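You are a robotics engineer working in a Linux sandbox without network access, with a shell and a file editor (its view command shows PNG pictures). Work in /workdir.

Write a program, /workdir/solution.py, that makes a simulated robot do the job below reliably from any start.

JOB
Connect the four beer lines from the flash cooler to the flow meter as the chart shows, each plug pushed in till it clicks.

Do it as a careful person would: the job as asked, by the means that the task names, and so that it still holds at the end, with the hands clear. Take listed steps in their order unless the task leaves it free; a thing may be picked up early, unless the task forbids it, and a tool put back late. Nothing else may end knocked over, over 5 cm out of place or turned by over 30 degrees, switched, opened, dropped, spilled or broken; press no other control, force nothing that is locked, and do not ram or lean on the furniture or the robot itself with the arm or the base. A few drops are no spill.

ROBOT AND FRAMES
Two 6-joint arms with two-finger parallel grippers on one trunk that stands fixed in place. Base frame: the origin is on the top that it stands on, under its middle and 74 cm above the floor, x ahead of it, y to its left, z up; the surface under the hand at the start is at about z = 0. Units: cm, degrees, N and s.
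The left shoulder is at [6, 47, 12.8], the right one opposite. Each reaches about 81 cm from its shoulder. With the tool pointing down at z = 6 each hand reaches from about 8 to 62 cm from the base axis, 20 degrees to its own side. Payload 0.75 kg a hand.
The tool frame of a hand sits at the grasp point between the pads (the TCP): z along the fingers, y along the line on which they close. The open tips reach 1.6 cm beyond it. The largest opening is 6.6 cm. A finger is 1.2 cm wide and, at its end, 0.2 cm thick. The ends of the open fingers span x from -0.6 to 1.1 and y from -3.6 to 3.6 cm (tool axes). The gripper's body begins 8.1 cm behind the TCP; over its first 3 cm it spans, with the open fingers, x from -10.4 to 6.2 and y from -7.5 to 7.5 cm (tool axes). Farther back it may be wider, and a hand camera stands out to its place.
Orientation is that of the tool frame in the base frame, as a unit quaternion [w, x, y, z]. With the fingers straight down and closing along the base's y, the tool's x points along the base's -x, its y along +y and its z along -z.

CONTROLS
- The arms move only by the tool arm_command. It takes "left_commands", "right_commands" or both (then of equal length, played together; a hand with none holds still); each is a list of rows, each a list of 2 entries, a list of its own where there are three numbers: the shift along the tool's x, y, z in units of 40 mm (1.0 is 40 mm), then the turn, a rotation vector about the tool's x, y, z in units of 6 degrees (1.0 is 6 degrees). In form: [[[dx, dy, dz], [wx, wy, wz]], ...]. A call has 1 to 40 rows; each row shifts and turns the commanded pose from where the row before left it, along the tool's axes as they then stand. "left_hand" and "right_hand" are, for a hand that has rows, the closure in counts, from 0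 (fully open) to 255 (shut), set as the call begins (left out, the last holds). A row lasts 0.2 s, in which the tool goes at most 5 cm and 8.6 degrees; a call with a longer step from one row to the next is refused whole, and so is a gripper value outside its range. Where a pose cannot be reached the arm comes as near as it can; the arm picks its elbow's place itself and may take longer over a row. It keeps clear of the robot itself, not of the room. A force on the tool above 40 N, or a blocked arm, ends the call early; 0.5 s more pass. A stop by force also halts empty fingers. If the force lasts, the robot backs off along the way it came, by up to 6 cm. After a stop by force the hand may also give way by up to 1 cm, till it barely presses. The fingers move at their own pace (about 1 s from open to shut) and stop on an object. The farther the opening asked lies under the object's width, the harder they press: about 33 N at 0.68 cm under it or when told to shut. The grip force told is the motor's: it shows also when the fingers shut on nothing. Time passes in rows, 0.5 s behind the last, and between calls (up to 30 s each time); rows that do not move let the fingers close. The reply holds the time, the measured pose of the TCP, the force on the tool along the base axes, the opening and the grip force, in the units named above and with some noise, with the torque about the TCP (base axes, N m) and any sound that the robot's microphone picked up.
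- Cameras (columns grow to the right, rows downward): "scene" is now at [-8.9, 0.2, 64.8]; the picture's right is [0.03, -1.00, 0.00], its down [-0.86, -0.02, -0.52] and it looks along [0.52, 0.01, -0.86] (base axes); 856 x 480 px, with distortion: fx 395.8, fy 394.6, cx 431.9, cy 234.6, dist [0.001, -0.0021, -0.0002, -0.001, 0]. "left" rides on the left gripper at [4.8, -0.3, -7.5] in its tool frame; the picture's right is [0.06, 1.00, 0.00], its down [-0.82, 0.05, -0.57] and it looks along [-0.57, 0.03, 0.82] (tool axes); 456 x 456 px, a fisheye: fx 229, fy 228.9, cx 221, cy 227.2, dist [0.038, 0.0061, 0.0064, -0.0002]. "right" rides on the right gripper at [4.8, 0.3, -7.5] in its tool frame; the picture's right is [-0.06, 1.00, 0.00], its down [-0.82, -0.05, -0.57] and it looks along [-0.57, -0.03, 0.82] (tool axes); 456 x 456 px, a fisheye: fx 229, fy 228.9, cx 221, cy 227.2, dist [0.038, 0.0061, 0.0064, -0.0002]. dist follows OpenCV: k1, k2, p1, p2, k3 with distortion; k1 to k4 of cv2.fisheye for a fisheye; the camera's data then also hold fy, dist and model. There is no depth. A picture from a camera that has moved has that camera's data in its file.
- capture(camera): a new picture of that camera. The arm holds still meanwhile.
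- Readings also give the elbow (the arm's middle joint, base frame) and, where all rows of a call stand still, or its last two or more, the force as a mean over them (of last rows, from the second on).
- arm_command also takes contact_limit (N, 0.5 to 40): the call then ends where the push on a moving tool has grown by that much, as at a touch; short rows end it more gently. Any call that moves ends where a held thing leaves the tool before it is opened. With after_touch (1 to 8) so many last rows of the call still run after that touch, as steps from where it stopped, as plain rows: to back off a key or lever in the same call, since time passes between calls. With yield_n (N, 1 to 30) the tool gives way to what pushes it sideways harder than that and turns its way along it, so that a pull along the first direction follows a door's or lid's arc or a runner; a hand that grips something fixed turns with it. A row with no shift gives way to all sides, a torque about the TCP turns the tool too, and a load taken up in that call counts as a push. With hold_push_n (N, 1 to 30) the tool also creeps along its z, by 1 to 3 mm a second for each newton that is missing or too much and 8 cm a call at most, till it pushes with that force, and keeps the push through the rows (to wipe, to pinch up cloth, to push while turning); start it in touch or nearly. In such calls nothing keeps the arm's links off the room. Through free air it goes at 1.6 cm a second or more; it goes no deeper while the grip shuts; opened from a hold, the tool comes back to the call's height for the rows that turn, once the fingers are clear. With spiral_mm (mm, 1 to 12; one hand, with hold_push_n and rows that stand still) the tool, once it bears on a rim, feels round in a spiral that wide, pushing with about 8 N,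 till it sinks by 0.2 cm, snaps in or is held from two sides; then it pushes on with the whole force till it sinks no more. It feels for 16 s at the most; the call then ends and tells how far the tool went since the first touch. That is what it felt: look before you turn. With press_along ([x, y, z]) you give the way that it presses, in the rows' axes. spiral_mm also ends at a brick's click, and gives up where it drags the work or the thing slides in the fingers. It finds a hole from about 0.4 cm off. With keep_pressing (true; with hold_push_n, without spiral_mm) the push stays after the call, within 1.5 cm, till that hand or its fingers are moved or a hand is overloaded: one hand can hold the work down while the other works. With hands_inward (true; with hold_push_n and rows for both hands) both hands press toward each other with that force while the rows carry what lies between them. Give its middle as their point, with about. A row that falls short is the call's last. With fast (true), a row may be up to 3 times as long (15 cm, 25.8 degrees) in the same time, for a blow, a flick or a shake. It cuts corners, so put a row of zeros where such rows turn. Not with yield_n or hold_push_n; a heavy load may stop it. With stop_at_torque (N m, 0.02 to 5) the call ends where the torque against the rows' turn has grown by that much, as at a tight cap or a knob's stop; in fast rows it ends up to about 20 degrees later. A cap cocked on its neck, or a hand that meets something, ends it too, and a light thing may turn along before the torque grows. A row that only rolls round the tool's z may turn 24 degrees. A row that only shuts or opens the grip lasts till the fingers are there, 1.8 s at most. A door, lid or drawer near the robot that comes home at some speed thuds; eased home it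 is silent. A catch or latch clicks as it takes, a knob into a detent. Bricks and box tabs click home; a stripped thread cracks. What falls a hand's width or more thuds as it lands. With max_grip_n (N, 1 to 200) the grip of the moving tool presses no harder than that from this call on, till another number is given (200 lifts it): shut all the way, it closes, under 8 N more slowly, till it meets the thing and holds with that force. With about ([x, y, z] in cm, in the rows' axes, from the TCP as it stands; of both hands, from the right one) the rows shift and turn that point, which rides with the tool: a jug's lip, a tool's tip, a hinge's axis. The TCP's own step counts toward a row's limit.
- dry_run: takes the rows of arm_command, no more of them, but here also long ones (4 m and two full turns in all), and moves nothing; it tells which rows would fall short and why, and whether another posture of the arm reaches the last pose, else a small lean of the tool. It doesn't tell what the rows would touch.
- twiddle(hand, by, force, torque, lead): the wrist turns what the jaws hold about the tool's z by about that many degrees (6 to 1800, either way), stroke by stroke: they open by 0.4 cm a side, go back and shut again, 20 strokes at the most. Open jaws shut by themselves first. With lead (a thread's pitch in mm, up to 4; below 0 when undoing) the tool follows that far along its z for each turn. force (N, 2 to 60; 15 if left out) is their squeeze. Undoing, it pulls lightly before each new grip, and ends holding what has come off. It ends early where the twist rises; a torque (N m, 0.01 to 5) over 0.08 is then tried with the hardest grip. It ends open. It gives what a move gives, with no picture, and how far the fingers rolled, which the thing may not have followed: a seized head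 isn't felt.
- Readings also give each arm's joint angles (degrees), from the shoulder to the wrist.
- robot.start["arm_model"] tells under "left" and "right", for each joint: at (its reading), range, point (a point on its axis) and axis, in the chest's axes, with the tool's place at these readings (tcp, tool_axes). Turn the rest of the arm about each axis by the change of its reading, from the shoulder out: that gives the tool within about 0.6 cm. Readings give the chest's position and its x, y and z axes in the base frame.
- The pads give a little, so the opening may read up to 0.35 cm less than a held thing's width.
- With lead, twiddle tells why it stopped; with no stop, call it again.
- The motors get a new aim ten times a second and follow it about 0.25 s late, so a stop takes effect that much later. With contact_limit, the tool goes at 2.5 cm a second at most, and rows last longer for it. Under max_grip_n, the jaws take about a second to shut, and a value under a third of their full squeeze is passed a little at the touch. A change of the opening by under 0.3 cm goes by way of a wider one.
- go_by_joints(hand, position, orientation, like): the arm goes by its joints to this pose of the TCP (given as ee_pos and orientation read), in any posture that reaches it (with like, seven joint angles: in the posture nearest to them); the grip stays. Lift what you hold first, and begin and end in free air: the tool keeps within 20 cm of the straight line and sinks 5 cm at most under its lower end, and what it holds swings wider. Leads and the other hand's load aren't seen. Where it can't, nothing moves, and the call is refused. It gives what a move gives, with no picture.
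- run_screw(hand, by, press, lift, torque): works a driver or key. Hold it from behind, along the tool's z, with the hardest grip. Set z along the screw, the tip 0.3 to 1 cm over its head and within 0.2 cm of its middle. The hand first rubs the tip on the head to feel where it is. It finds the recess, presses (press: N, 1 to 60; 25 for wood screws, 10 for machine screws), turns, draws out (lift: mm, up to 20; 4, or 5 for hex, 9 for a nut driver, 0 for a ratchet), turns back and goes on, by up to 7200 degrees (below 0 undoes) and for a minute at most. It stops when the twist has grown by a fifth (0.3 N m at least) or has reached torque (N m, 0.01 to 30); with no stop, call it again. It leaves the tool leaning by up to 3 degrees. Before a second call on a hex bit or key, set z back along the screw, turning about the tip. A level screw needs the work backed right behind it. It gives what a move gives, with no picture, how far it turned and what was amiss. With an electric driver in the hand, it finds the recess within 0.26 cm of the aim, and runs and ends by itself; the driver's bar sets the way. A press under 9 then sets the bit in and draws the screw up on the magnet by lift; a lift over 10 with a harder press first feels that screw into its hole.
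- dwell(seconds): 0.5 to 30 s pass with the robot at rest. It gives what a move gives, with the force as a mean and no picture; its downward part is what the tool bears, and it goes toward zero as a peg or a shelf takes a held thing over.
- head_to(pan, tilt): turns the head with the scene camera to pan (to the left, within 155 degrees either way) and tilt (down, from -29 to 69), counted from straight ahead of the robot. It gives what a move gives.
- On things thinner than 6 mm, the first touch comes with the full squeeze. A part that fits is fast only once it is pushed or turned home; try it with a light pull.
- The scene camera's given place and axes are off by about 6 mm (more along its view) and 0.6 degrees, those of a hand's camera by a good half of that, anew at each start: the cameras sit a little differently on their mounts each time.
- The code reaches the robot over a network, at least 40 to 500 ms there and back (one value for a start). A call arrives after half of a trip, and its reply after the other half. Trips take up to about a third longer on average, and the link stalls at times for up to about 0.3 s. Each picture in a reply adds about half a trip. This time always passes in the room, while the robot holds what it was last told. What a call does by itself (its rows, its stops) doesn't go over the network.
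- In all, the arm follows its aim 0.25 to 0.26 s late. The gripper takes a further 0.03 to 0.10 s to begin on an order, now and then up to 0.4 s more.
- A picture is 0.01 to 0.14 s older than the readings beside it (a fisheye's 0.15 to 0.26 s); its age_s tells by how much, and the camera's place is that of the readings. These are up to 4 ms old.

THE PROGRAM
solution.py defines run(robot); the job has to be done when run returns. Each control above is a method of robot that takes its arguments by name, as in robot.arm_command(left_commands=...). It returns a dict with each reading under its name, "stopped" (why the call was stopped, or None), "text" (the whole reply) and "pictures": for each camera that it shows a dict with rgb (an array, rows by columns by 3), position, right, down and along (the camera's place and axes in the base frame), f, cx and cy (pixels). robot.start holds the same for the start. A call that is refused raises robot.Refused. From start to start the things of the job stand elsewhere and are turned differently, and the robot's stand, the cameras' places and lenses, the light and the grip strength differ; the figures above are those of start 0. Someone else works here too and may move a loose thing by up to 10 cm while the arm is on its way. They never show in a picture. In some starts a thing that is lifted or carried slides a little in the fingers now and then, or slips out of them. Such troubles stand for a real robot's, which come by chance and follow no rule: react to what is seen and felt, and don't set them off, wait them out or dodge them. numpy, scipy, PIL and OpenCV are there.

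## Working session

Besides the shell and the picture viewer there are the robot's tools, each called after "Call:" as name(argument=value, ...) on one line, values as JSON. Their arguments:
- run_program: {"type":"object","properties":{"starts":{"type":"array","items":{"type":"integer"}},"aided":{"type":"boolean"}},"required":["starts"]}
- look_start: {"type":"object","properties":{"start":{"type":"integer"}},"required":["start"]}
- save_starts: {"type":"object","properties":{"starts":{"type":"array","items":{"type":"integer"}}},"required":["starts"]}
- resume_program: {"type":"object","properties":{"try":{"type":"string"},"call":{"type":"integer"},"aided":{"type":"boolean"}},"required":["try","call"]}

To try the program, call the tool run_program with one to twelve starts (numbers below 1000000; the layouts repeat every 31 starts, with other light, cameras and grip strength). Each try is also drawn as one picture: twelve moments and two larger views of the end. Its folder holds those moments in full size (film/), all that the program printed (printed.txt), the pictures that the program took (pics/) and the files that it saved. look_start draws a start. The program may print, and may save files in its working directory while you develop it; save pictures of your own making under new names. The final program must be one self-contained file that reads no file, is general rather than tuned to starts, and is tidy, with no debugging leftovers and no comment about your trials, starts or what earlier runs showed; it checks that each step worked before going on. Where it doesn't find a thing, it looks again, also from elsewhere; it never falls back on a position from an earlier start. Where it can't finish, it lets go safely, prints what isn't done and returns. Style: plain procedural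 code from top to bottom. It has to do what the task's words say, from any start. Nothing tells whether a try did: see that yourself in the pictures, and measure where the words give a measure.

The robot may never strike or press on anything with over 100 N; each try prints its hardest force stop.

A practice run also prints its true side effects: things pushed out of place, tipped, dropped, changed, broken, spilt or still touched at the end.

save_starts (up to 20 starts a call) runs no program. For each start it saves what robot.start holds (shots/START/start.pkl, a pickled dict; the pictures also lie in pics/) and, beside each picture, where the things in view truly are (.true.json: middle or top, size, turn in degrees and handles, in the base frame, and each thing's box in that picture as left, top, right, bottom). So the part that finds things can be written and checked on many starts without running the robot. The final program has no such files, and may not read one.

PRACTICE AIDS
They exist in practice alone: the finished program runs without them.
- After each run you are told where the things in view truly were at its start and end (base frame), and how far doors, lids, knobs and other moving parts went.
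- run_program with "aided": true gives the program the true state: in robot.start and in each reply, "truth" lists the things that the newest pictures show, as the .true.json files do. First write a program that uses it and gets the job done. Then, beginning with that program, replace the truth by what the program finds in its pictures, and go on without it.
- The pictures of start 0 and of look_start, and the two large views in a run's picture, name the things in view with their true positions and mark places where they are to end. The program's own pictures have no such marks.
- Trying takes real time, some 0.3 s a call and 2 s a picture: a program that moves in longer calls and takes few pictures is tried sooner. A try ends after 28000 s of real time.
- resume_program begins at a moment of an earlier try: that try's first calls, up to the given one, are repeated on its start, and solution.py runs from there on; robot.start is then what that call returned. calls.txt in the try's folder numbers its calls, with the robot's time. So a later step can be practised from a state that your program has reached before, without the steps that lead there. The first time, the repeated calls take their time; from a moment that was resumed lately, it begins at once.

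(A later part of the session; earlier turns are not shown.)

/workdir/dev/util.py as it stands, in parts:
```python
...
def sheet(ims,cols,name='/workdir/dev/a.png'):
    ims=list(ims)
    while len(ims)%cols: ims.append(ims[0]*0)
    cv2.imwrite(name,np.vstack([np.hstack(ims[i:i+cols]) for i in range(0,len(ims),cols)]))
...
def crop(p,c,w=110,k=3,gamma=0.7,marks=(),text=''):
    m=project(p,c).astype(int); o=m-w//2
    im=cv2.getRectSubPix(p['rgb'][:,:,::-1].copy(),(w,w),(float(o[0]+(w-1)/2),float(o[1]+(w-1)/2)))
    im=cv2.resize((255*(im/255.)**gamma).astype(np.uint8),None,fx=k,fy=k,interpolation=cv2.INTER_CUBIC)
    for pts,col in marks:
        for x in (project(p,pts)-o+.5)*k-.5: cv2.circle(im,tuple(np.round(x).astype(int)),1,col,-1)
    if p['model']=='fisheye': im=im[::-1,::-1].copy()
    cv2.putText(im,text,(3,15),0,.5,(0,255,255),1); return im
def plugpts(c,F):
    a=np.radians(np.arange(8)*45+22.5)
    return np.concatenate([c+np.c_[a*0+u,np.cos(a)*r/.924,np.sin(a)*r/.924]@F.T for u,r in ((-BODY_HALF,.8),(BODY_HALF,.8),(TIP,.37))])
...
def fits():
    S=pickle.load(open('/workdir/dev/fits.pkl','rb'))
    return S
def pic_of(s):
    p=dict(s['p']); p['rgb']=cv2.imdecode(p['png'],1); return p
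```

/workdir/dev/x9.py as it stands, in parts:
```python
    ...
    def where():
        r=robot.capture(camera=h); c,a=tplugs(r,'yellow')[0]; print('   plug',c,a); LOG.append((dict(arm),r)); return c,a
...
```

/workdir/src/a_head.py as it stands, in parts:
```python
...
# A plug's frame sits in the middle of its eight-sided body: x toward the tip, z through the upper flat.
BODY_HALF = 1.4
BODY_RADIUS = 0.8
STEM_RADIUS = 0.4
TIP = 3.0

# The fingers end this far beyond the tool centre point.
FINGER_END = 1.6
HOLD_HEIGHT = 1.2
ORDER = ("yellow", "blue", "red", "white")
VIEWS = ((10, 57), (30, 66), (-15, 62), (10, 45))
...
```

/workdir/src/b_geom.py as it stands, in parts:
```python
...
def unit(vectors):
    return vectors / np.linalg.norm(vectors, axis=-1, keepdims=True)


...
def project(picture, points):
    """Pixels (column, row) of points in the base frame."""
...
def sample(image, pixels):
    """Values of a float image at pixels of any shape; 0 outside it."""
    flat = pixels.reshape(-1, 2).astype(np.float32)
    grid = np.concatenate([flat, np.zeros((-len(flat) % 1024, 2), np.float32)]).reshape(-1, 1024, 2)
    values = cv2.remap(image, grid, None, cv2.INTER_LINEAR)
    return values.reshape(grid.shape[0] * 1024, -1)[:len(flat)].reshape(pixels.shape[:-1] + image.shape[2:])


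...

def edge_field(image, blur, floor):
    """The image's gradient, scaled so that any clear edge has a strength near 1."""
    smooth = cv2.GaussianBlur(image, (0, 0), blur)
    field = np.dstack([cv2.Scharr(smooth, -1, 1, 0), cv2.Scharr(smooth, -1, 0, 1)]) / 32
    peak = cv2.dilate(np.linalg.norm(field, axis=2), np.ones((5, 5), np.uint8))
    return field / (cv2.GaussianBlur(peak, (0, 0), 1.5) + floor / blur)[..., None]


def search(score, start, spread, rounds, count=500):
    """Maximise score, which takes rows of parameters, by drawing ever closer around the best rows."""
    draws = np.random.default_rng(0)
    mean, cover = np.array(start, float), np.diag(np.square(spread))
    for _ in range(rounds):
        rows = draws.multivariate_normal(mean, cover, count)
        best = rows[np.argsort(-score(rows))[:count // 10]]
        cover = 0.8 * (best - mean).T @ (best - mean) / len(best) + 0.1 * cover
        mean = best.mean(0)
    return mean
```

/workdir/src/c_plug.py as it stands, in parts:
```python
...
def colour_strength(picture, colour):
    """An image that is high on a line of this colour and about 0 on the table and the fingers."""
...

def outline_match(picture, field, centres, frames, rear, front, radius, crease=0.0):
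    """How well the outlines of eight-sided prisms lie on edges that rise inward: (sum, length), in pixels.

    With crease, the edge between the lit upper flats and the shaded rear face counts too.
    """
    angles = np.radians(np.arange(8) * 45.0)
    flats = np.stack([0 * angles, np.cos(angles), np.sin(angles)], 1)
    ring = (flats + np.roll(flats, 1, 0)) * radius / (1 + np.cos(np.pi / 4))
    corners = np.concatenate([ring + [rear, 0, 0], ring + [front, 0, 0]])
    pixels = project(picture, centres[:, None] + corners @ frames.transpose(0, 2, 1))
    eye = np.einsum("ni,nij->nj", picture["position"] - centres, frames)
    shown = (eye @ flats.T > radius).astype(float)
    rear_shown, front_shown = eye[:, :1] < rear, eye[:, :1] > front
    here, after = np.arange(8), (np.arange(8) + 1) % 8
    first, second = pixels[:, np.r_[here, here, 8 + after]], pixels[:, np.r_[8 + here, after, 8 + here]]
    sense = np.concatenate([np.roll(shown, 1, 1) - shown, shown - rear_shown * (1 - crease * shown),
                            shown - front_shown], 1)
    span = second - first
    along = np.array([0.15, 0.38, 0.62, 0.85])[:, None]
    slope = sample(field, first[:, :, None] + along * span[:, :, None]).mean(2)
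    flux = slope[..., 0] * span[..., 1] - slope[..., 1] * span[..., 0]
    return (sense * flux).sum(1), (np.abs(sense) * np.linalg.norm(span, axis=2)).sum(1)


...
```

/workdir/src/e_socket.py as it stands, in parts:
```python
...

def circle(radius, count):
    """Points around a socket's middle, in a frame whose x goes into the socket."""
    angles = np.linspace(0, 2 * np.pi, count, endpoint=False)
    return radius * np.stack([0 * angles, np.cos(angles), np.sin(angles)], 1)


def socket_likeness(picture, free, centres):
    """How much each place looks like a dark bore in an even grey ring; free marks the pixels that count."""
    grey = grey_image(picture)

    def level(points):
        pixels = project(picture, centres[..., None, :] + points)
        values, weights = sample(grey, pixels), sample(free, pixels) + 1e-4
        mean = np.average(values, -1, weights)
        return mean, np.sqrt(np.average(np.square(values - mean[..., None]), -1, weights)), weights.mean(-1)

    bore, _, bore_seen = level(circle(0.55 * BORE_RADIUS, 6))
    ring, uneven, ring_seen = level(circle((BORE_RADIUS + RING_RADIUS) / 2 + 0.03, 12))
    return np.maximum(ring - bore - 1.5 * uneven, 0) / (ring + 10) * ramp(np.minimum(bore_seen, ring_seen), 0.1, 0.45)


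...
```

View /workdir/dev/a.png

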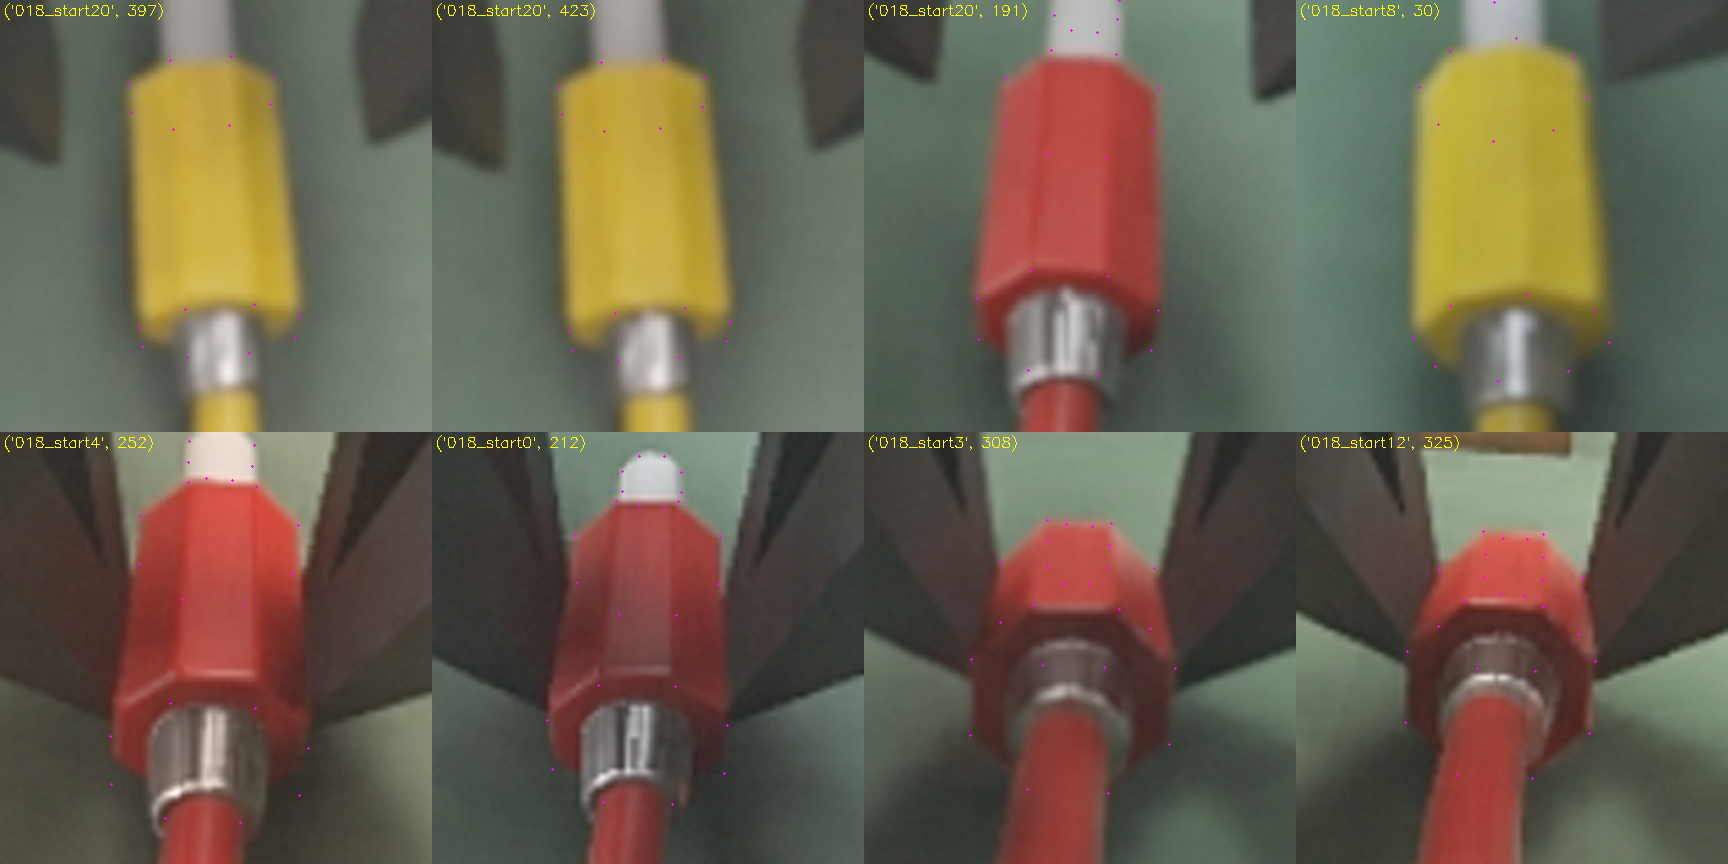

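```bash
cd /workdir; python3 - <<'E'
exec(open('/workdir/dev/util.py').read())
from scipy.optimize import least_squares
S=fits()
data={('018_start4',252):((0,432),96,4.5,[(190,483),(257,486),(140,518),(299,528),(178,672),(250,671),(114,708),(310,714)]),
('018_start0',212):((432,432),96,4.5,[(620,502),(681,502),(577,538),(721,540),(598,670),(670,670),(550,700),(727,708)]),
('018_start20',191):((864,0),80,5.4,[(1040,58),(1122,59),(1003,88),(1159,95),(1030,268),(1108,271),(977,292),(1162,303)]),
('018_start3',308):((864,432),96,4.5,[(1045,522),(1110,524),(1000,565),(1156,570),(1032,608),(1116,610),(973,660),(1176,668)])}
t=np.tan(np.pi/8)*.8
for k,(o,w,z,pts) in data.items():
    s=S[k]; p=s['p']; c,F=s['fit'][:2]; m=project(p,c).astype(int)-w//2
    px=m+((432-1-(np.array(pts)-o))+.5)/z-.5
    for L in (1.15,1.2,1.25,1.3,1.35,1.4):
        M=np.array([[L,t,.8],[L,-t,.8],[L,.8,t],[L,-.8,t],[-L,t,.8],[-L,-t,.8],[-L,.8,t],[-L,-.8,t]])
        r=least_squares(lambda x:(project(p,c+x[:3]+M@(F@Rotation.from_rotvec(x[3:]).as_matrix()).T)-px).ravel(),np.zeros(6))
        print(k,L,'rms %.2f'%np.sqrt(np.mean(r.fun**2)),r.x[:3]@F,np.degrees(r.x[3:]),'pitch',Rotation.from_matrix(F@Rotation.from_rotvec(r.x[3:]).as_matrix()).as_euler('ZYX',degrees=True)[1].round(1))
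E
```

```text
('018_start4', 252) 1.15 rms 0.63 [ 0.11 -0.02  0.06] [-1.25 -2.4  -0.02] pitch -6.2
('018_start4', 252) 1.2 rms 0.58 [ 0.14 -0.02  0.02] [-1.29 -0.48 -0.05] pitch -4.2
('018_start4', 252) 1.25 rms 0.55 [ 0.18 -0.02 -0.03] [-1.32  1.29 -0.09] pitch -2.5
('018_start4', 252) 1.3 rms 0.55 [ 0.21 -0.02 -0.06] [-1.35  2.92 -0.11] pitch -0.8
('018_start4', 252) 1.35 rms 0.57 [ 0.24 -0.02 -0.1 ] [-1.37  4.42 -0.14] pitch 0.7
('018_start4', 252) 1.4 rms 0.60 [ 0.27 -0.03 -0.13] [-1.39  5.8  -0.16] pitch 2.0
('018_start0', 212) 1.15 rms 0.41 [ 0.08 -0.02  0.03] [-0.95 -5.04 -1.37] pitch -6.8
('018_start0', 212) 1.2 rms 0.36 [ 0.12 -0.01 -0.01] [-0.82 -3.15 -1.22] pitch -4.9
('018_start0', 212) 1.25 rms 0.35 [ 0.16 -0.01 -0.05] [-0.71 -1.41 -1.09] pitch -3.2
('018_start0', 212) 1.3 rms 0.36 [ 0.19 -0.01 -0.09] [-0.62  0.19 -0.98] pitch -1.6
('018_start0', 212) 1.35 rms 0.39 [ 0.22 -0.01 -0.12] [-0.54  1.66 -0.87] pitch -0.1
('018_start0', 212) 1.4 rms 0.43 [ 0.25 -0.   -0.15] [-0.46  3.02 -0.77] pitch 1.2
('018_start20', 191) 1.15 rms 0.50 [-0.34 -0.01  0.42] [-1.7  -6.32  0.17] pitch -8.4
('018_start20', 191) 1.2 rms 0.49 [-0.29 -0.01  0.33] [-1.63 -3.91  0.2 ] pitch -6.0
('018_start20', 191) 1.25 rms 0.51 [-0.24 -0.01  0.26] [-1.58 -1.67  0.22] pitch -3.8
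('018_start20', 191) 1.3 rms 0.55 [-0.2  -0.01  0.2 ] [-1.53  0.39  0.24] pitch -1.7
('018_start20', 191) 1.35 rms 0.60 [-0.17 -0.01  0.15] [-1.49  2.3   0.26] pitch 0.2
('018_start20', 191) 1.4 rms 0.65 [-0.13 -0.01  0.1 ] [-1.45  4.06  0.27] pitch 2.0
('018_start3', 308) 1.15 rms 0.24 [-0.12 -0.01  0.02] [-0.88 -3.31  0.05] pitch -5.2
('018_start3', 308) 1.2 rms 0.20 [-0.09 -0.01  0.01] [-0.87 -2.49  0.06] pitch -4.4
('018_start3', 308) 1.25 rms 0.18 [-0.07 -0.01  0.01] [-0.87 -1.73  0.07] pitch -3.6
('018_start3', 308) 1.3 rms 0.19 [-0.05 -0.01 -0.  ] [-0.86 -1.04  0.07] pitch -2.9
('018_start3', 308) 1.35 rms 0.21 [-0.02 -0.01 -0.01] [-0.86 -0.4   0.08] pitch -2.3
('018_start3', 308) 1.4 rms 0.24 [ 0.   -0.01 -0.02] [-0.85  0.19  0.08] pitch -1.7
```

```bash
cd /workdir; python3 - <<'E'
exec(open('/workdir/dev/util.py').read())
S=fits(); ims=[]
K=[k for k,s in S.items() if s['colour']=='white' and s['held']]
print(len(K))
for k in K[:40]:
    s=S[k]; p=pic_of(s); ims.append(crop(p,s['fit'][0]+.5*s['fit'][1][:,0],110,2,.7,[(plugpts(*s['fit'][:2]),(255,0,255))],'%s %d %.2f'%(k[0][9:],k[1],s['fit'][2])))
sheet(ims,8)
E
```

```text
40
```

View /workdir/dev/a.png

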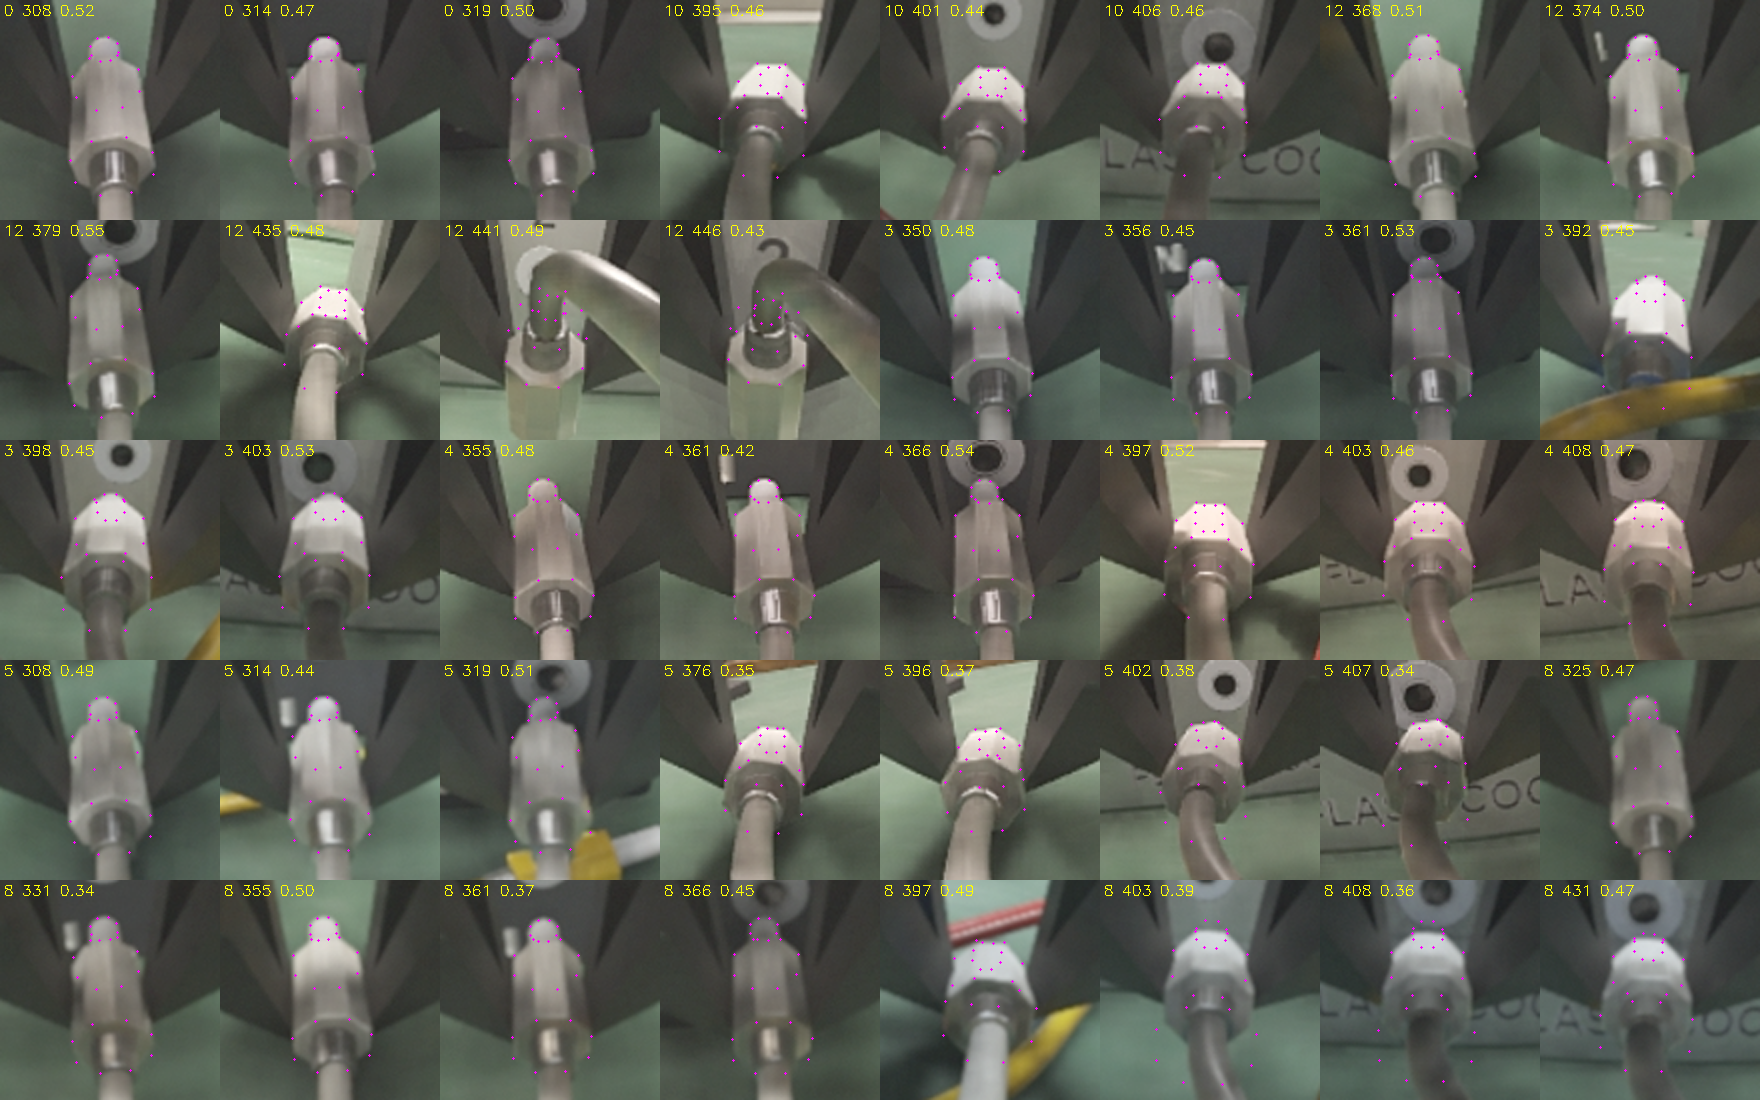

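```bash
cd /workdir; cp -r src dev/src_018; python3 - <<'E'
p='/workdir/src/c_plug.py'; s=open(p).read()
a=s.index('def outline_match(')
s=s[:a]+'''def plug_edges():
    """A plug's edges in short pieces: their ends, the normals of the two faces that meet there, and the part."""
    pieces, ahead = [], np.array([1.0, 0, 0])
    for part, (rear, front, radius, sides) in enumerate(PLUG_PARTS):
        flats = circle(1, sides)
        corners = (flats + np.roll(flats, 1, 0)) * radius / (1 + np.cos(2 * np.pi / sides))
        stops = np.linspace(rear, front, int((front - rear) / 0.7) + 2)
        for flat, before, first, second in zip(flats, np.roll(flats, 1, 0), corners, np.roll(corners, -1, 0)):
            pieces += [(first + a * ahead, first + b * ahead, flat, before, part, 0) for a, b in zip(stops, stops[1:])]
            pieces += [(first + end * ahead, second + end * ahead, flat, way * ahead, part, way)
                       for end, way in ((rear, -1), (front, 1))]
    return [np.array(column) for column in zip(*pieces)]


def hidden_by_plug(points, eye):
    """Whether the plug or its hose lies between these points and an eye, all in the plug's frame."""
    passed = points[:, None] + np.linspace(0.25, 4, 30)[:, None] * unit(eye - points)[:, None]
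    along, off_axis = passed[..., 0], np.linalg.norm(passed[..., 1:], axis=2)
    return np.any([((along > rear) & (along < front) & (off_axis < radius - 0.02)).any(1)
                   for rear, front, radius, _ in PLUG_PARTS + [(-5, 0, HOSE_RADIUS, 0)]], 0)


def shown_edges(picture, centre, frame):
    """The edges that a plug shows at this pose: points on each, its outward normal in the picture,
    its weight as any edge, and its weights as an outline of the body and of the stem."""
    first, second, one, other, part, end = plug_edges()
    eye, middle = (picture["position"] - centre) @ frame, (first + second) / 2
    faces = sum((((eye - middle) * normal).sum(1) > 0).astype(int) for normal in (one, other))
    shown = (faces > 0) & ~hidden_by_plug(middle, eye)
    weight = shown * np.where(end == 0, np.where(faces == 1, 1, 0.4 * (part == 0)), 1)
    start, stop, outside = (project(picture, centre + points @ frame.T) for points in (first, second, middle + 0.1 * (one + other)))
    normals = (stop - start)[:, ::-1] * [1, -1]
    normals *= np.sign((normals * (outside - (start + stop) / 2)).sum(1))[:, None]
    outline = (faces == 1) * weight
    points = first[:, None] + np.array([0.17, 0.5, 0.83])[:, None] * (second - first)[:, None]
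    weights = np.stack([weight, outline * (part == 0) * np.where(end < 0, 0.5, 1), outline * (part == 1) * (end >= 0)], 1)
    return points[weight > 0], normals[weight > 0], weights[weight > 0]


def fit_plug(picture, colour, centre, frame, spread):
    """Refine a plug's pose on its edges. Returns centre, frame and how well they match, up to about 1.

    spread tells how far it may be off: along and about the x, y and z of its frame.
    """
    spread = np.array(spread, float)
    layers = [np.sqrt(picture["rgb"].astype(np.float32) * 128), colour_strength(picture, colour)[..., None],
              colour_strength(picture, "white")[..., None]]

    def poses(rows):
        turns = Rotation.from_euler("xyz", rows[:, 3:], degrees=True).as_matrix()
        return centre + rows[:, :3] @ frame.T, frame @ turns

    def match(rows):
        centres, frames = poses(rows)
        pixels = project(picture, centres[:, None] + points.reshape(-1, 3) @ frames.transpose(0, 2, 1))
        slopes = sample(field, pixels).reshape(len(rows), len(points), 3, -1, 2).sum(2) / 3
        flux = slopes[..., 0] * normals[:, :1] + slopes[..., 1] * normals[:, 1:]
        return np.linalg.norm(flux[..., :3], axis=2) @ weights[:, 0] - (flux[..., 3:] * weights[:, 1:]).sum((1, 2))

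    best = np.zeros(6)
    for blur, share, rounds in ((2.0, 1.0, 5), (1.2, 0.4, 5), (0.8, 0.2, 7)):
        field = np.dstack([edge_field(layer, blur, 3.0) for layer in layers])
        points, normals, weights = shown_edges(picture, *(value[0] for value in poses(best[None])))
        best = search(lambda rows: match(rows) - PRIOR * np.square(rows / spread).sum(1), best, spread * share, rounds, 300)
    centres, frames = poses(best[None])
    return centres[0], frames[0], float(match(best[None])[0] / (np.linalg.norm(normals, axis=1) @ weights.sum(1)))
'''
open(p,'w').write(s)
p='/workdir/src/b_geom.py'; s=open(p).read()
a=s.index('def edge_field('); b=s.index('def search(')
s=s[:a]+'''def edge_field(image, blur, floor):
    """The gradient of each of an image's channels in turn, scaled so that any clear edge has a strength near 1."""
    smooth = cv2.GaussianBlur(image, (0, 0), blur)
    field = np.stack([cv2.Scharr(smooth, -1, 1, 0), cv2.Scharr(smooth, -1, 0, 1)], -1).reshape(*image.shape[:2], -1) / 32
    peak = cv2.dilate(np.linalg.norm(field, axis=2), np.ones((5, 5), np.uint8))
    return field / (cv2.GaussianBlur(peak, (0, 0), 1.5) + floor / blur)[..., None]


def circle(radius, count):
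    """Points around the x axis."""
    angles = np.linspace(0, 2 * np.pi, count, endpoint=False)
    return radius * np.stack([0 * angles, np.cos(angles), np.sin(angles)], 1)


'''+s[b:]
open(p,'w').write(s)
p='/workdir/src/e_socket.py'; s=open(p).read()
a=s.index('def circle('); b=s.index('def socket_likeness(')
s=s[:a]+s[b:]
open(p,'w').write(s)
p='/workdir/src/a_head.py'; s=open(p).read()
s=s.replace('BODY_HALF = 1.4','BODY_HALF = 1.28').replace('TIP = 3.0\n','''TIP = 3.0
HOSE_RADIUS = 0.4
PRIOR = 4.0
# Body, stem and ferrule as prisms: rear end, front end, radius, number of sides.
PLUG_PARTS = [(-BODY_HALF, BODY_HALF, BODY_RADIUS, 8), (BODY_HALF, TIP - 0.1, STEM_RADIUS, 16), (-2.2, -BODY_HALF, 0.52, 16)]
''')
open(p,'w').write(s)
E
cat > dev/t14.py <<'E'
exec(open('dev/util.py').read())
S=fits()
K=[k for k,s in S.items() if s['colour'] in('red','yellow','blue') and not s['held'] and s['p']['pose'][2]<6.5][::4]
K+=[k for k,s in S.items() if s['colour'] in('red','yellow') and s['held'] and s['p']['pose'][2]<3][::2]
F={}; t=time.time()
for k in K:
    s=S[k]; p=pic_of(s); F[k]=(p,)+fit_plug(p,s['colour'],*s['fit'][:2],[.6,.3,.4,5,6,3])
print(len(K),(time.time()-t)/len(K),np.mean([f[3] for f in F.values()]))
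def q(parts):
    global PLUG_PARTS
    keep=PLUG_PARTS; PLUG_PARTS=parts; out=[]
    for k in K[::2]:
        p,c,Fr,_=F[k]; out.append(fit_plug(p,S[k]['colour'],c,Fr,[.5,.3,.4,5,6,3])[2])
    PLUG_PARTS=keep; return round(np.mean(out),3)
def parts(h=1.28,t=2.9,rs=.4,f=-2.2,rf=.52): return [(-h,h,.8,8),(h,t,rs,16),(f,-h,rf,16)]
for name,vals in eval(sys.argv[1]).items(): print(name,[(v,q(parts(**{name:v}))) for v in vals],flush=True)
E
export OMP_NUM_THREADS=1 OPENBLAS_NUM_THREADS=1; python3 dev/t14.py "dict(h=(1.2,1.25,1.3,1.35),t=(2.7,2.8,2.9,3.0,3.1))" > /tmp/a.txt 2>&1 & python3 dev/t14.py "dict(rs=(.34,.37,.4,.43),f=(-2.0,-2.1,-2.2,-2.3),rf=(.48,.52,.56))"; wait; cat /tmp/a.txt | sed 's/np.float64//g'
```

```text
33 0.3207563053477894 0.5798178426695871
rs [(0.34, np.float64(0.581)), (0.37, np.float64(0.582)), (0.4, np.float64(0.58)), (0.43, np.float64(0.57))]
f [(-2.0, np.float64(0.579)), (-2.1, np.float64(0.581)), (-2.2, np.float64(0.58)), (-2.3, np.float64(0.569))]
rf [(0.48, np.float64(0.582)), (0.52, np.float64(0.58)), (0.56, np.float64(0.566))]
33 0.34191042004209576 0.5798178426695871
h [(1.2, (0.549)), (1.25, (0.568)), (1.3, (0.585)), (1.35, (0.586))]
t [(2.7, (0.583)), (2.8, (0.584)), (2.9, (0.58)), (3.0, (0.573)), (3.1, (0.564))]
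```

```bash
cd /workdir; ls; wc -l src/*; cat src/a_head.py src/b_geom.py src/c_plug.py
```

```text
__pycache__
dev
pics
runs
shots
solution.py
src
start0
   64 src/a_head.py
   83 src/b_geom.py
  140 src/c_plug.py
   28 src/d_hand.py
  107 src/e_socket.py
  200 src/g_move.py
  124 src/h_plan.py
  331 src/i_job.py
 1077 total
"""Connect the four beer lines from the flash cooler to the flow meter as the chart shows.

The head camera finds the sockets and the loose plugs. The hands lie a few degrees and up to 2 cm from
their readings, so every grasp and every insertion is aimed with the camera of the hand that does it.
Lengths are in cm and angles in degrees. A frame is a 3 x 3 matrix whose columns are its axes.
"""
import itertools

import cv2
import numpy as np
from scipy.spatial.transform import Rotation

COLOURS = ("red", "white", "yellow", "blue")
HANDS = ("left", "right")
UP = np.array([0.0, 0.0, 1.0])

# A plug's frame sits in the middle of its eight-sided body: x toward the tip, z through the upper flat.
BODY_HALF = 1.28
BODY_RADIUS = 0.8
STEM_RADIUS = 0.4
TIP = 3.0
HOSE_RADIUS = 0.4
PRIOR = 4.0
# Body, stem and ferrule as prisms: rear end, front end, radius, number of sides.
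PLUG_PARTS = [(-BODY_HALF, BODY_HALF, BODY_RADIUS, 8), (BODY_HALF, TIP - 0.1, STEM_RADIUS, 16), (-2.2, -BODY_HALF, 0.52, 16)]

# The fingers end this far beyond the tool centre point.
FINGER_END = 1.6
HOLD_HEIGHT = 1.2
ORDER = ("yellow", "blue", "red", "white")
VIEWS = ((10, 57), (30, 66), (-15, 62), (10, 45))
MISSES = (((0, 0), (0, 0)), ((0, 0), (0, 0.25), (0, -0.25)), ((0, 0), (0.25, 0), (-0.25, 0)))
ROLLS = (0, -10, 10, -20, 20, -30, 30, -38, 38)
PITCHES = {"cooler": (45,), "meter": (22, 33, 45)}
CHART = {"red": {"cooler": 0, "meter": 1}, "white": {"cooler": 1, "meter": 3},
         "yellow": {"cooler": 2, "meter": 0}, "blue": {"cooler": 3, "meter": 2}}

# Each unit has a level row of four sockets, a grey ring around a dark bore each.
SOCKET_HEIGHT = 5.0
SOCKET_PITCH = 5.5
RING_RADIUS = 1.06
BORE_RADIUS = 0.41
FIRST_STOP = 1.25

# Boxes that the hands keep out of, from the middle of a unit's row: the unit itself, then what stands near it.
KEEP_OUT = {
    "cooler": [[[0, -11.3, -9], [30, 11.3, 13.5]], [[-50, 33, -9], [-25, 60, 13]], [[-16, 39, -9], [30, 90, 26]],
               [[3, 30, -9], [30, 60, 60]]],
    "meter": [[[0, -11.3, -9], [9, 11.3, 4.3]], [[8, -18, -9], [30, 18, 35]], [[8, -60, -9], [30, -12, 10]],
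              [[-26.6, -60, -9], [-14.4, -23.3, 0.4]], [[-10, -60, -9], [6, -29.5, 0.4]]],
}
# Balls (x, y, z, radius) in the tool's axes that fill one half of a hand: finger, rail, plate, camera and wrist.
HAND_BALLS = [(0.2, 1.4, 1.3, 0.35), (0.1, 1.7, 0, 0.7), (0, 2, -1.7, 1), (0, 2.2, -3.6, 1.4), (0, 2.4, -6, 2),
              (1.5, 2, -9.6, 2), (-1.5, 2, -9.6, 2), (1.5, 5.8, -9.6, 2), (-1.5, 5.8, -9.6, 2),
              (-6, 0.8, -9.6, 1.9), (-8.8, 0.8, -9.6, 1.9), (4.6, 0.8, -8.8, 2.2),
              (0, 0, -13, 4.2), (0, 0, -16.5, 4.5), (0, 0, -20, 5)]

JOINTS = [0, 1, 3, 4, 5, 6]
DEAD_BAND = np.array([0.27, 0.5, 0.5, 0.12, 0.12, 0.3])
STIFFNESS = np.array([77.0, 400, 270, 58, 60, 15])
STRAIGHT_ELBOW = 15.0
FULL_OPENING = 6.6
PARK = {"left": np.array([24.0, 45, 28, 0, 0, 0]), "right": np.array([24.0, -42, 28, 0, 0, 0])}


# ---------------------------------------------------------------- geometry and cameras

def turn(axis, degrees):
    return Rotation.from_euler(axis, degrees, degrees=True).as_matrix()


def unit(vectors):
    return vectors / np.linalg.norm(vectors, axis=-1, keepdims=True)


def heading(vector):
    return float(np.degrees(np.arctan2(vector[1], vector[0])))


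def camera_axes(picture):
    return np.array([picture["right"], picture["down"], picture["along"]], float).T


def project(picture, points):
    """Pixels (column, row) of points in the base frame."""
    x, y, z = np.moveaxis((points - picture["position"]) @ camera_axes(picture), -1, 0)
    k = picture["dist"]
    if picture["model"] == "fisheye":
        radius = np.hypot(x, y) + 1e-9
        angle = np.arctan2(radius, z)
        t = angle * angle
        scale = angle * (1 + t * (k[0] + t * (k[1] + t * (k[2] + t * k[3])))) / radius
        u, v = x * scale, y * scale
    else:
        x, y = x / np.maximum(z, 1e-3), y / np.maximum(z, 1e-3)
        t = np.minimum(x * x + y * y, 4.0)
        scale = 1 + t * (k[0] + t * (k[1] + t * k[4]))
        u = x * scale + 2 * k[2] * x * y + k[3] * (t + 2 * x * x)
        v = y * scale + 2 * k[3] * x * y + k[2] * (t + 2 * y * y)
    return np.stack([picture["f"] * u + picture["cx"], picture["fy"] * v + picture["cy"]], -1)


def rays(picture, pixels):
    """Directions in the base frame in which these pixels look."""
    matrix = np.array([[picture["f"], 0, picture["cx"]], [0, picture["fy"], picture["cy"]], [0, 0, 1]])
    lens = cv2.fisheye if picture["model"] == "fisheye" else cv2
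    flat = lens.undistortPoints(np.array(pixels, float).reshape(-1, 1, 2), matrix, np.array(picture["dist"], float))
    return unit(np.c_[flat.reshape(-1, 2), np.ones(len(flat))] @ camera_axes(picture).T)


def sample(image, pixels):
    """Values of a float image at pixels of any shape; 0 outside it."""
    flat = pixels.reshape(-1, 2).astype(np.float32)
    grid = np.concatenate([flat, np.zeros((-len(flat) % 1024, 2), np.float32)]).reshape(-1, 1024, 2)
    values = cv2.remap(image, grid, None, cv2.INTER_LINEAR)
    return values.reshape(grid.shape[0] * 1024, -1)[:len(flat)].reshape(pixels.shape[:-1] + image.shape[2:])


def ramp(values, low, high):
    return np.clip((values - low) / (high - low), 0, 1)


def edge_field(image, blur, floor):
    """The gradient of each of an image's channels in turn, scaled so that any clear edge has a strength near 1."""
    smooth = cv2.GaussianBlur(image, (0, 0), blur)
    field = np.stack([cv2.Scharr(smooth, -1, 1, 0), cv2.Scharr(smooth, -1, 0, 1)], -1).reshape(*image.shape[:2], -1) / 32
    peak = cv2.dilate(np.linalg.norm(field, axis=2), np.ones((5, 5), np.uint8))
    return field / (cv2.GaussianBlur(peak, (0, 0), 1.5) + floor / blur)[..., None]


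def circle(radius, count):
    """Points around the x axis."""
    angles = np.linspace(0, 2 * np.pi, count, endpoint=False)
    return radius * np.stack([0 * angles, np.cos(angles), np.sin(angles)], 1)


def search(score, start, spread, rounds, count=500):
    """Maximise score, which takes rows of parameters, by drawing ever closer around the best rows."""
    draws = np.random.default_rng(0)
    mean, cover = np.array(start, float), np.diag(np.square(spread))
    for _ in range(rounds):
        rows = draws.multivariate_normal(mean, cover, count)
        best = rows[np.argsort(-score(rows))[:count // 10]]
        cover = 0.8 * (best - mean).T @ (best - mean) / len(best) + 0.1 * cover
        mean = best.mean(0)
    return mean


# ---------------------------------------------------------------- seeing plugs

def colour_strength(picture, colour):
    """An image that is high on a line of this colour and about 0 on the table and the fingers."""
    r, g, b = np.moveaxis(picture["rgb"].astype(np.float32), 2, 0)
    if colour == "red":
        return r - np.maximum(g, b)
    if colour == "yellow":
        return np.minimum(r, g) - b
    if colour == "blue":
        return b - (r + g) / 2
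    return np.minimum(np.minimum(r, g), b)


def colour_masks(picture):
    """Soft masks, 0 to 1, for the four colours, for light grey plastic and for the green table."""
    rgb = cv2.GaussianBlur(picture["rgb"].astype(np.float32), (0, 0), 0.5) + 8
    r, g, b = np.moveaxis(rgb, 2, 0)
    top, low = rgb.max(2), rgb.min(2)
    green = (g - (r + b) / 2) / g
    table = (green > 0.08) & (g >= top) & (top > 45)
    weight = cv2.GaussianBlur(table.astype(np.float32), (0, 0), 9) + 1e-3
    ground = (cv2.GaussianBlur(low * table, (0, 0), 9) + 0.15) / weight
    pale = ramp((top - low) / top, 0.3, 0.2)
    return {
        "red": ramp((r - np.maximum(g, b)) / r, 0.25, 0.45),
        "yellow": ramp((np.minimum(r, g) - b) / top, 0.25, 0.42) * ramp(g / r, 0.55, 0.68) * ramp(g / r, 1.2, 1.08),
        "blue": ramp((b - np.maximum(r, 0.9 * g)) / b, 0.12, 0.32),
        "white": pale * ramp(low / ground, 1.15, 1.5),
        "grey": pale * ramp(low / ground, 1.0, 1.3),
        "table": ramp(green, 0.04, 0.1) * ramp(g / top, 0.9, 0.98),
    }


def plug_likeness(picture, masks, colour, centres, axes):
    """How well plugs with these centres and axes match: a body with free sides, a stem and a hose."""
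    across = unit(np.cross(axes, centres - picture["position"]))

    def seen(mask, along, aside=(0.0,)):
        offsets = np.array(list(itertools.product(along, aside)))
        points = centres[:, None] + offsets[:, :1] * axes[:, None] + offsets[:, 1:] * across[:, None]
        return sample(masks[mask], project(picture, points))

    body = seen(colour, (-0.9, 0, 0.9), (-0.5, 0, 0.5)).mean(1)
    sides = 1 - seen(colour, (-0.9, 0, 0.9), (-1.4, 1.4)).mean(1)
    ends = 1 - seen(colour, (-2.9, 2.8), (-0.8, 0.8)).mean(1)
    stem = seen("grey", (2.35, 2.75)).mean(1)
    past_stem = 1 - seen("grey" if colour == "white" else colour, (3.9, 4.4)).mean(1)
    hose = seen(colour, (-3.0, -3.8, -4.6), (-0.2, 0, 0.2)).reshape(-1, 3, 3).max(2).mean(1)
    table = seen("table", (-3, -1, 1, 3), (-2.2, 2.2)).mean(1)
    return (body ** 2 * sides * ends * (0.3 + 0.7 * stem) * (0.4 + 0.6 * past_stem) * (0.3 + 0.7 * hose)
            * (0.3 + 0.7 * ramp(table, 0, 0.5)))


def find_plugs(picture, masks, colour, near, within):
    """Plugs of this colour that lie on the table around a point, as (score, centre, yaw), the best first."""
    steps = np.arange(-within, within, 0.3)
    grid = np.stack(np.meshgrid(near[0] + steps, near[1] + steps, [BODY_RADIUS]), -1)[:, :, 0]
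    cover = cv2.blur(sample(masks[colour], project(picture, grid)), (3, 3))
    spots = grid[(cover > 0.6) & (cv2.blur(cover, (25, 25)) < 0.45)]
    if not len(spots):
        return []
    yaws = np.arange(-180, 180, 10)
    scores = np.array([plug_likeness(picture, masks, colour, spots, np.tile(turn("z", yaw)[:, 0], (len(spots), 1)))
                       for yaw in yaws])
    found = []
    while scores.max() > 0.12 and len(found) < 4:
        row, spot = np.unravel_index(scores.argmax(), scores.shape)
        found.append((float(scores[row, spot]), spots[spot], float(yaws[row])))
        scores[:, np.linalg.norm(spots - spots[spot], axis=1) < 3.0] = 0
    return found


def plug_edges():
    """A plug's edges in short pieces: their ends, the normals of the two faces that meet there, and the part."""
    pieces, ahead = [], np.array([1.0, 0, 0])
    for part, (rear, front, radius, sides) in enumerate(PLUG_PARTS):
        flats = circle(1, sides)
        corners = (flats + np.roll(flats, 1, 0)) * radius / (1 + np.cos(2 * np.pi / sides))
        stops = np.linspace(rear, front, int((front - rear) / 0.7) + 2)
        for flat, before, first, second in zip(flats, np.roll(flats, 1, 0), corners, np.roll(corners, -1, 0)):
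            pieces += [(first + a * ahead, first + b * ahead, flat, before, part, 0) for a, b in zip(stops, stops[1:])]
            pieces += [(first + end * ahead, second + end * ahead, flat, way * ahead, part, way)
                       for end, way in ((rear, -1), (front, 1))]
    return [np.array(column) for column in zip(*pieces)]


def hidden_by_plug(points, eye):
    """Whether the plug or its hose lies between these points and an eye, all in the plug's frame."""
    passed = points[:, None] + np.linspace(0.25, 4, 30)[:, None] * unit(eye - points)[:, None]
    along, off_axis = passed[..., 0], np.linalg.norm(passed[..., 1:], axis=2)
    return np.any([((along > rear) & (along < front) & (off_axis < radius - 0.02)).any(1)
                   for rear, front, radius, _ in PLUG_PARTS + [(-5, 0, HOSE_RADIUS, 0)]], 0)


def shown_edges(picture, centre, frame):
    """The edges that a plug shows at this pose: points on each, its outward normal in the picture,
    its weight as any edge, and its weights as an outline of the body and of the stem."""
    first, second, one, other, part, end = plug_edges()
    eye, middle = (picture["position"] - centre) @ frame, (first + second) / 2
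    faces = sum((((eye - middle) * normal).sum(1) > 0).astype(int) for normal in (one, other))
    shown = (faces > 0) & ~hidden_by_plug(middle, eye)
    weight = shown * np.where(end == 0, np.where(faces == 1, 1, 0.4 * (part == 0)), 1)
    start, stop, outside = (project(picture, centre + points @ frame.T) for points in (first, second, middle + 0.1 * (one + other)))
    normals = (stop - start)[:, ::-1] * [1, -1]
    normals *= np.sign((normals * (outside - (start + stop) / 2)).sum(1))[:, None]
    outline = (faces == 1) * weight
    points = first[:, None] + np.array([0.17, 0.5, 0.83])[:, None] * (second - first)[:, None]
    weights = np.stack([weight, outline * (part == 0) * np.where(end < 0, 0.5, 1), outline * (part == 1) * (end >= 0)], 1)
    return points[weight > 0], normals[weight > 0], weights[weight > 0]


def fit_plug(picture, colour, centre, frame, spread):
    """Refine a plug's pose on its edges. Returns centre, frame and how well they match, up to about 1.

    spread tells how far it may be off: along and about the x, y and z of its frame.
    """
    spread = np.array(spread, float)
    layers = [np.sqrt(picture["rgb"].astype(np.float32) * 128), colour_strength(picture, colour)[..., None],
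              colour_strength(picture, "white")[..., None]]

    def poses(rows):
        turns = Rotation.from_euler("xyz", rows[:, 3:], degrees=True).as_matrix()
        return centre + rows[:, :3] @ frame.T, frame @ turns

    def match(rows):
        centres, frames = poses(rows)
        pixels = project(picture, centres[:, None] + points.reshape(-1, 3) @ frames.transpose(0, 2, 1))
        slopes = sample(field, pixels).reshape(len(rows), len(points), 3, -1, 2).sum(2) / 3
        flux = slopes[..., 0] * normals[:, :1] + slopes[..., 1] * normals[:, 1:]
        return np.linalg.norm(flux[..., :3], axis=2) @ weights[:, 0] - (flux[..., 3:] * weights[:, 1:]).sum((1, 2))

    best = np.zeros(6)
    for blur, share, rounds in ((2.0, 1.0, 5), (1.2, 0.4, 5), (0.8, 0.2, 7)):
        field = np.dstack([edge_field(layer, blur, 3.0) for layer in layers])
        points, normals, weights = shown_edges(picture, *(value[0] for value in poses(best[None])))
        best = search(lambda rows: match(rows) - PRIOR * np.square(rows / spread).sum(1), best, spread * share, rounds, 300)
    centres, frames = poses(best[None])
    return centres[0], frames[0], float(match(best[None])[0] / (np.linalg.norm(normals, axis=1) @ weights.sum(1)))
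```

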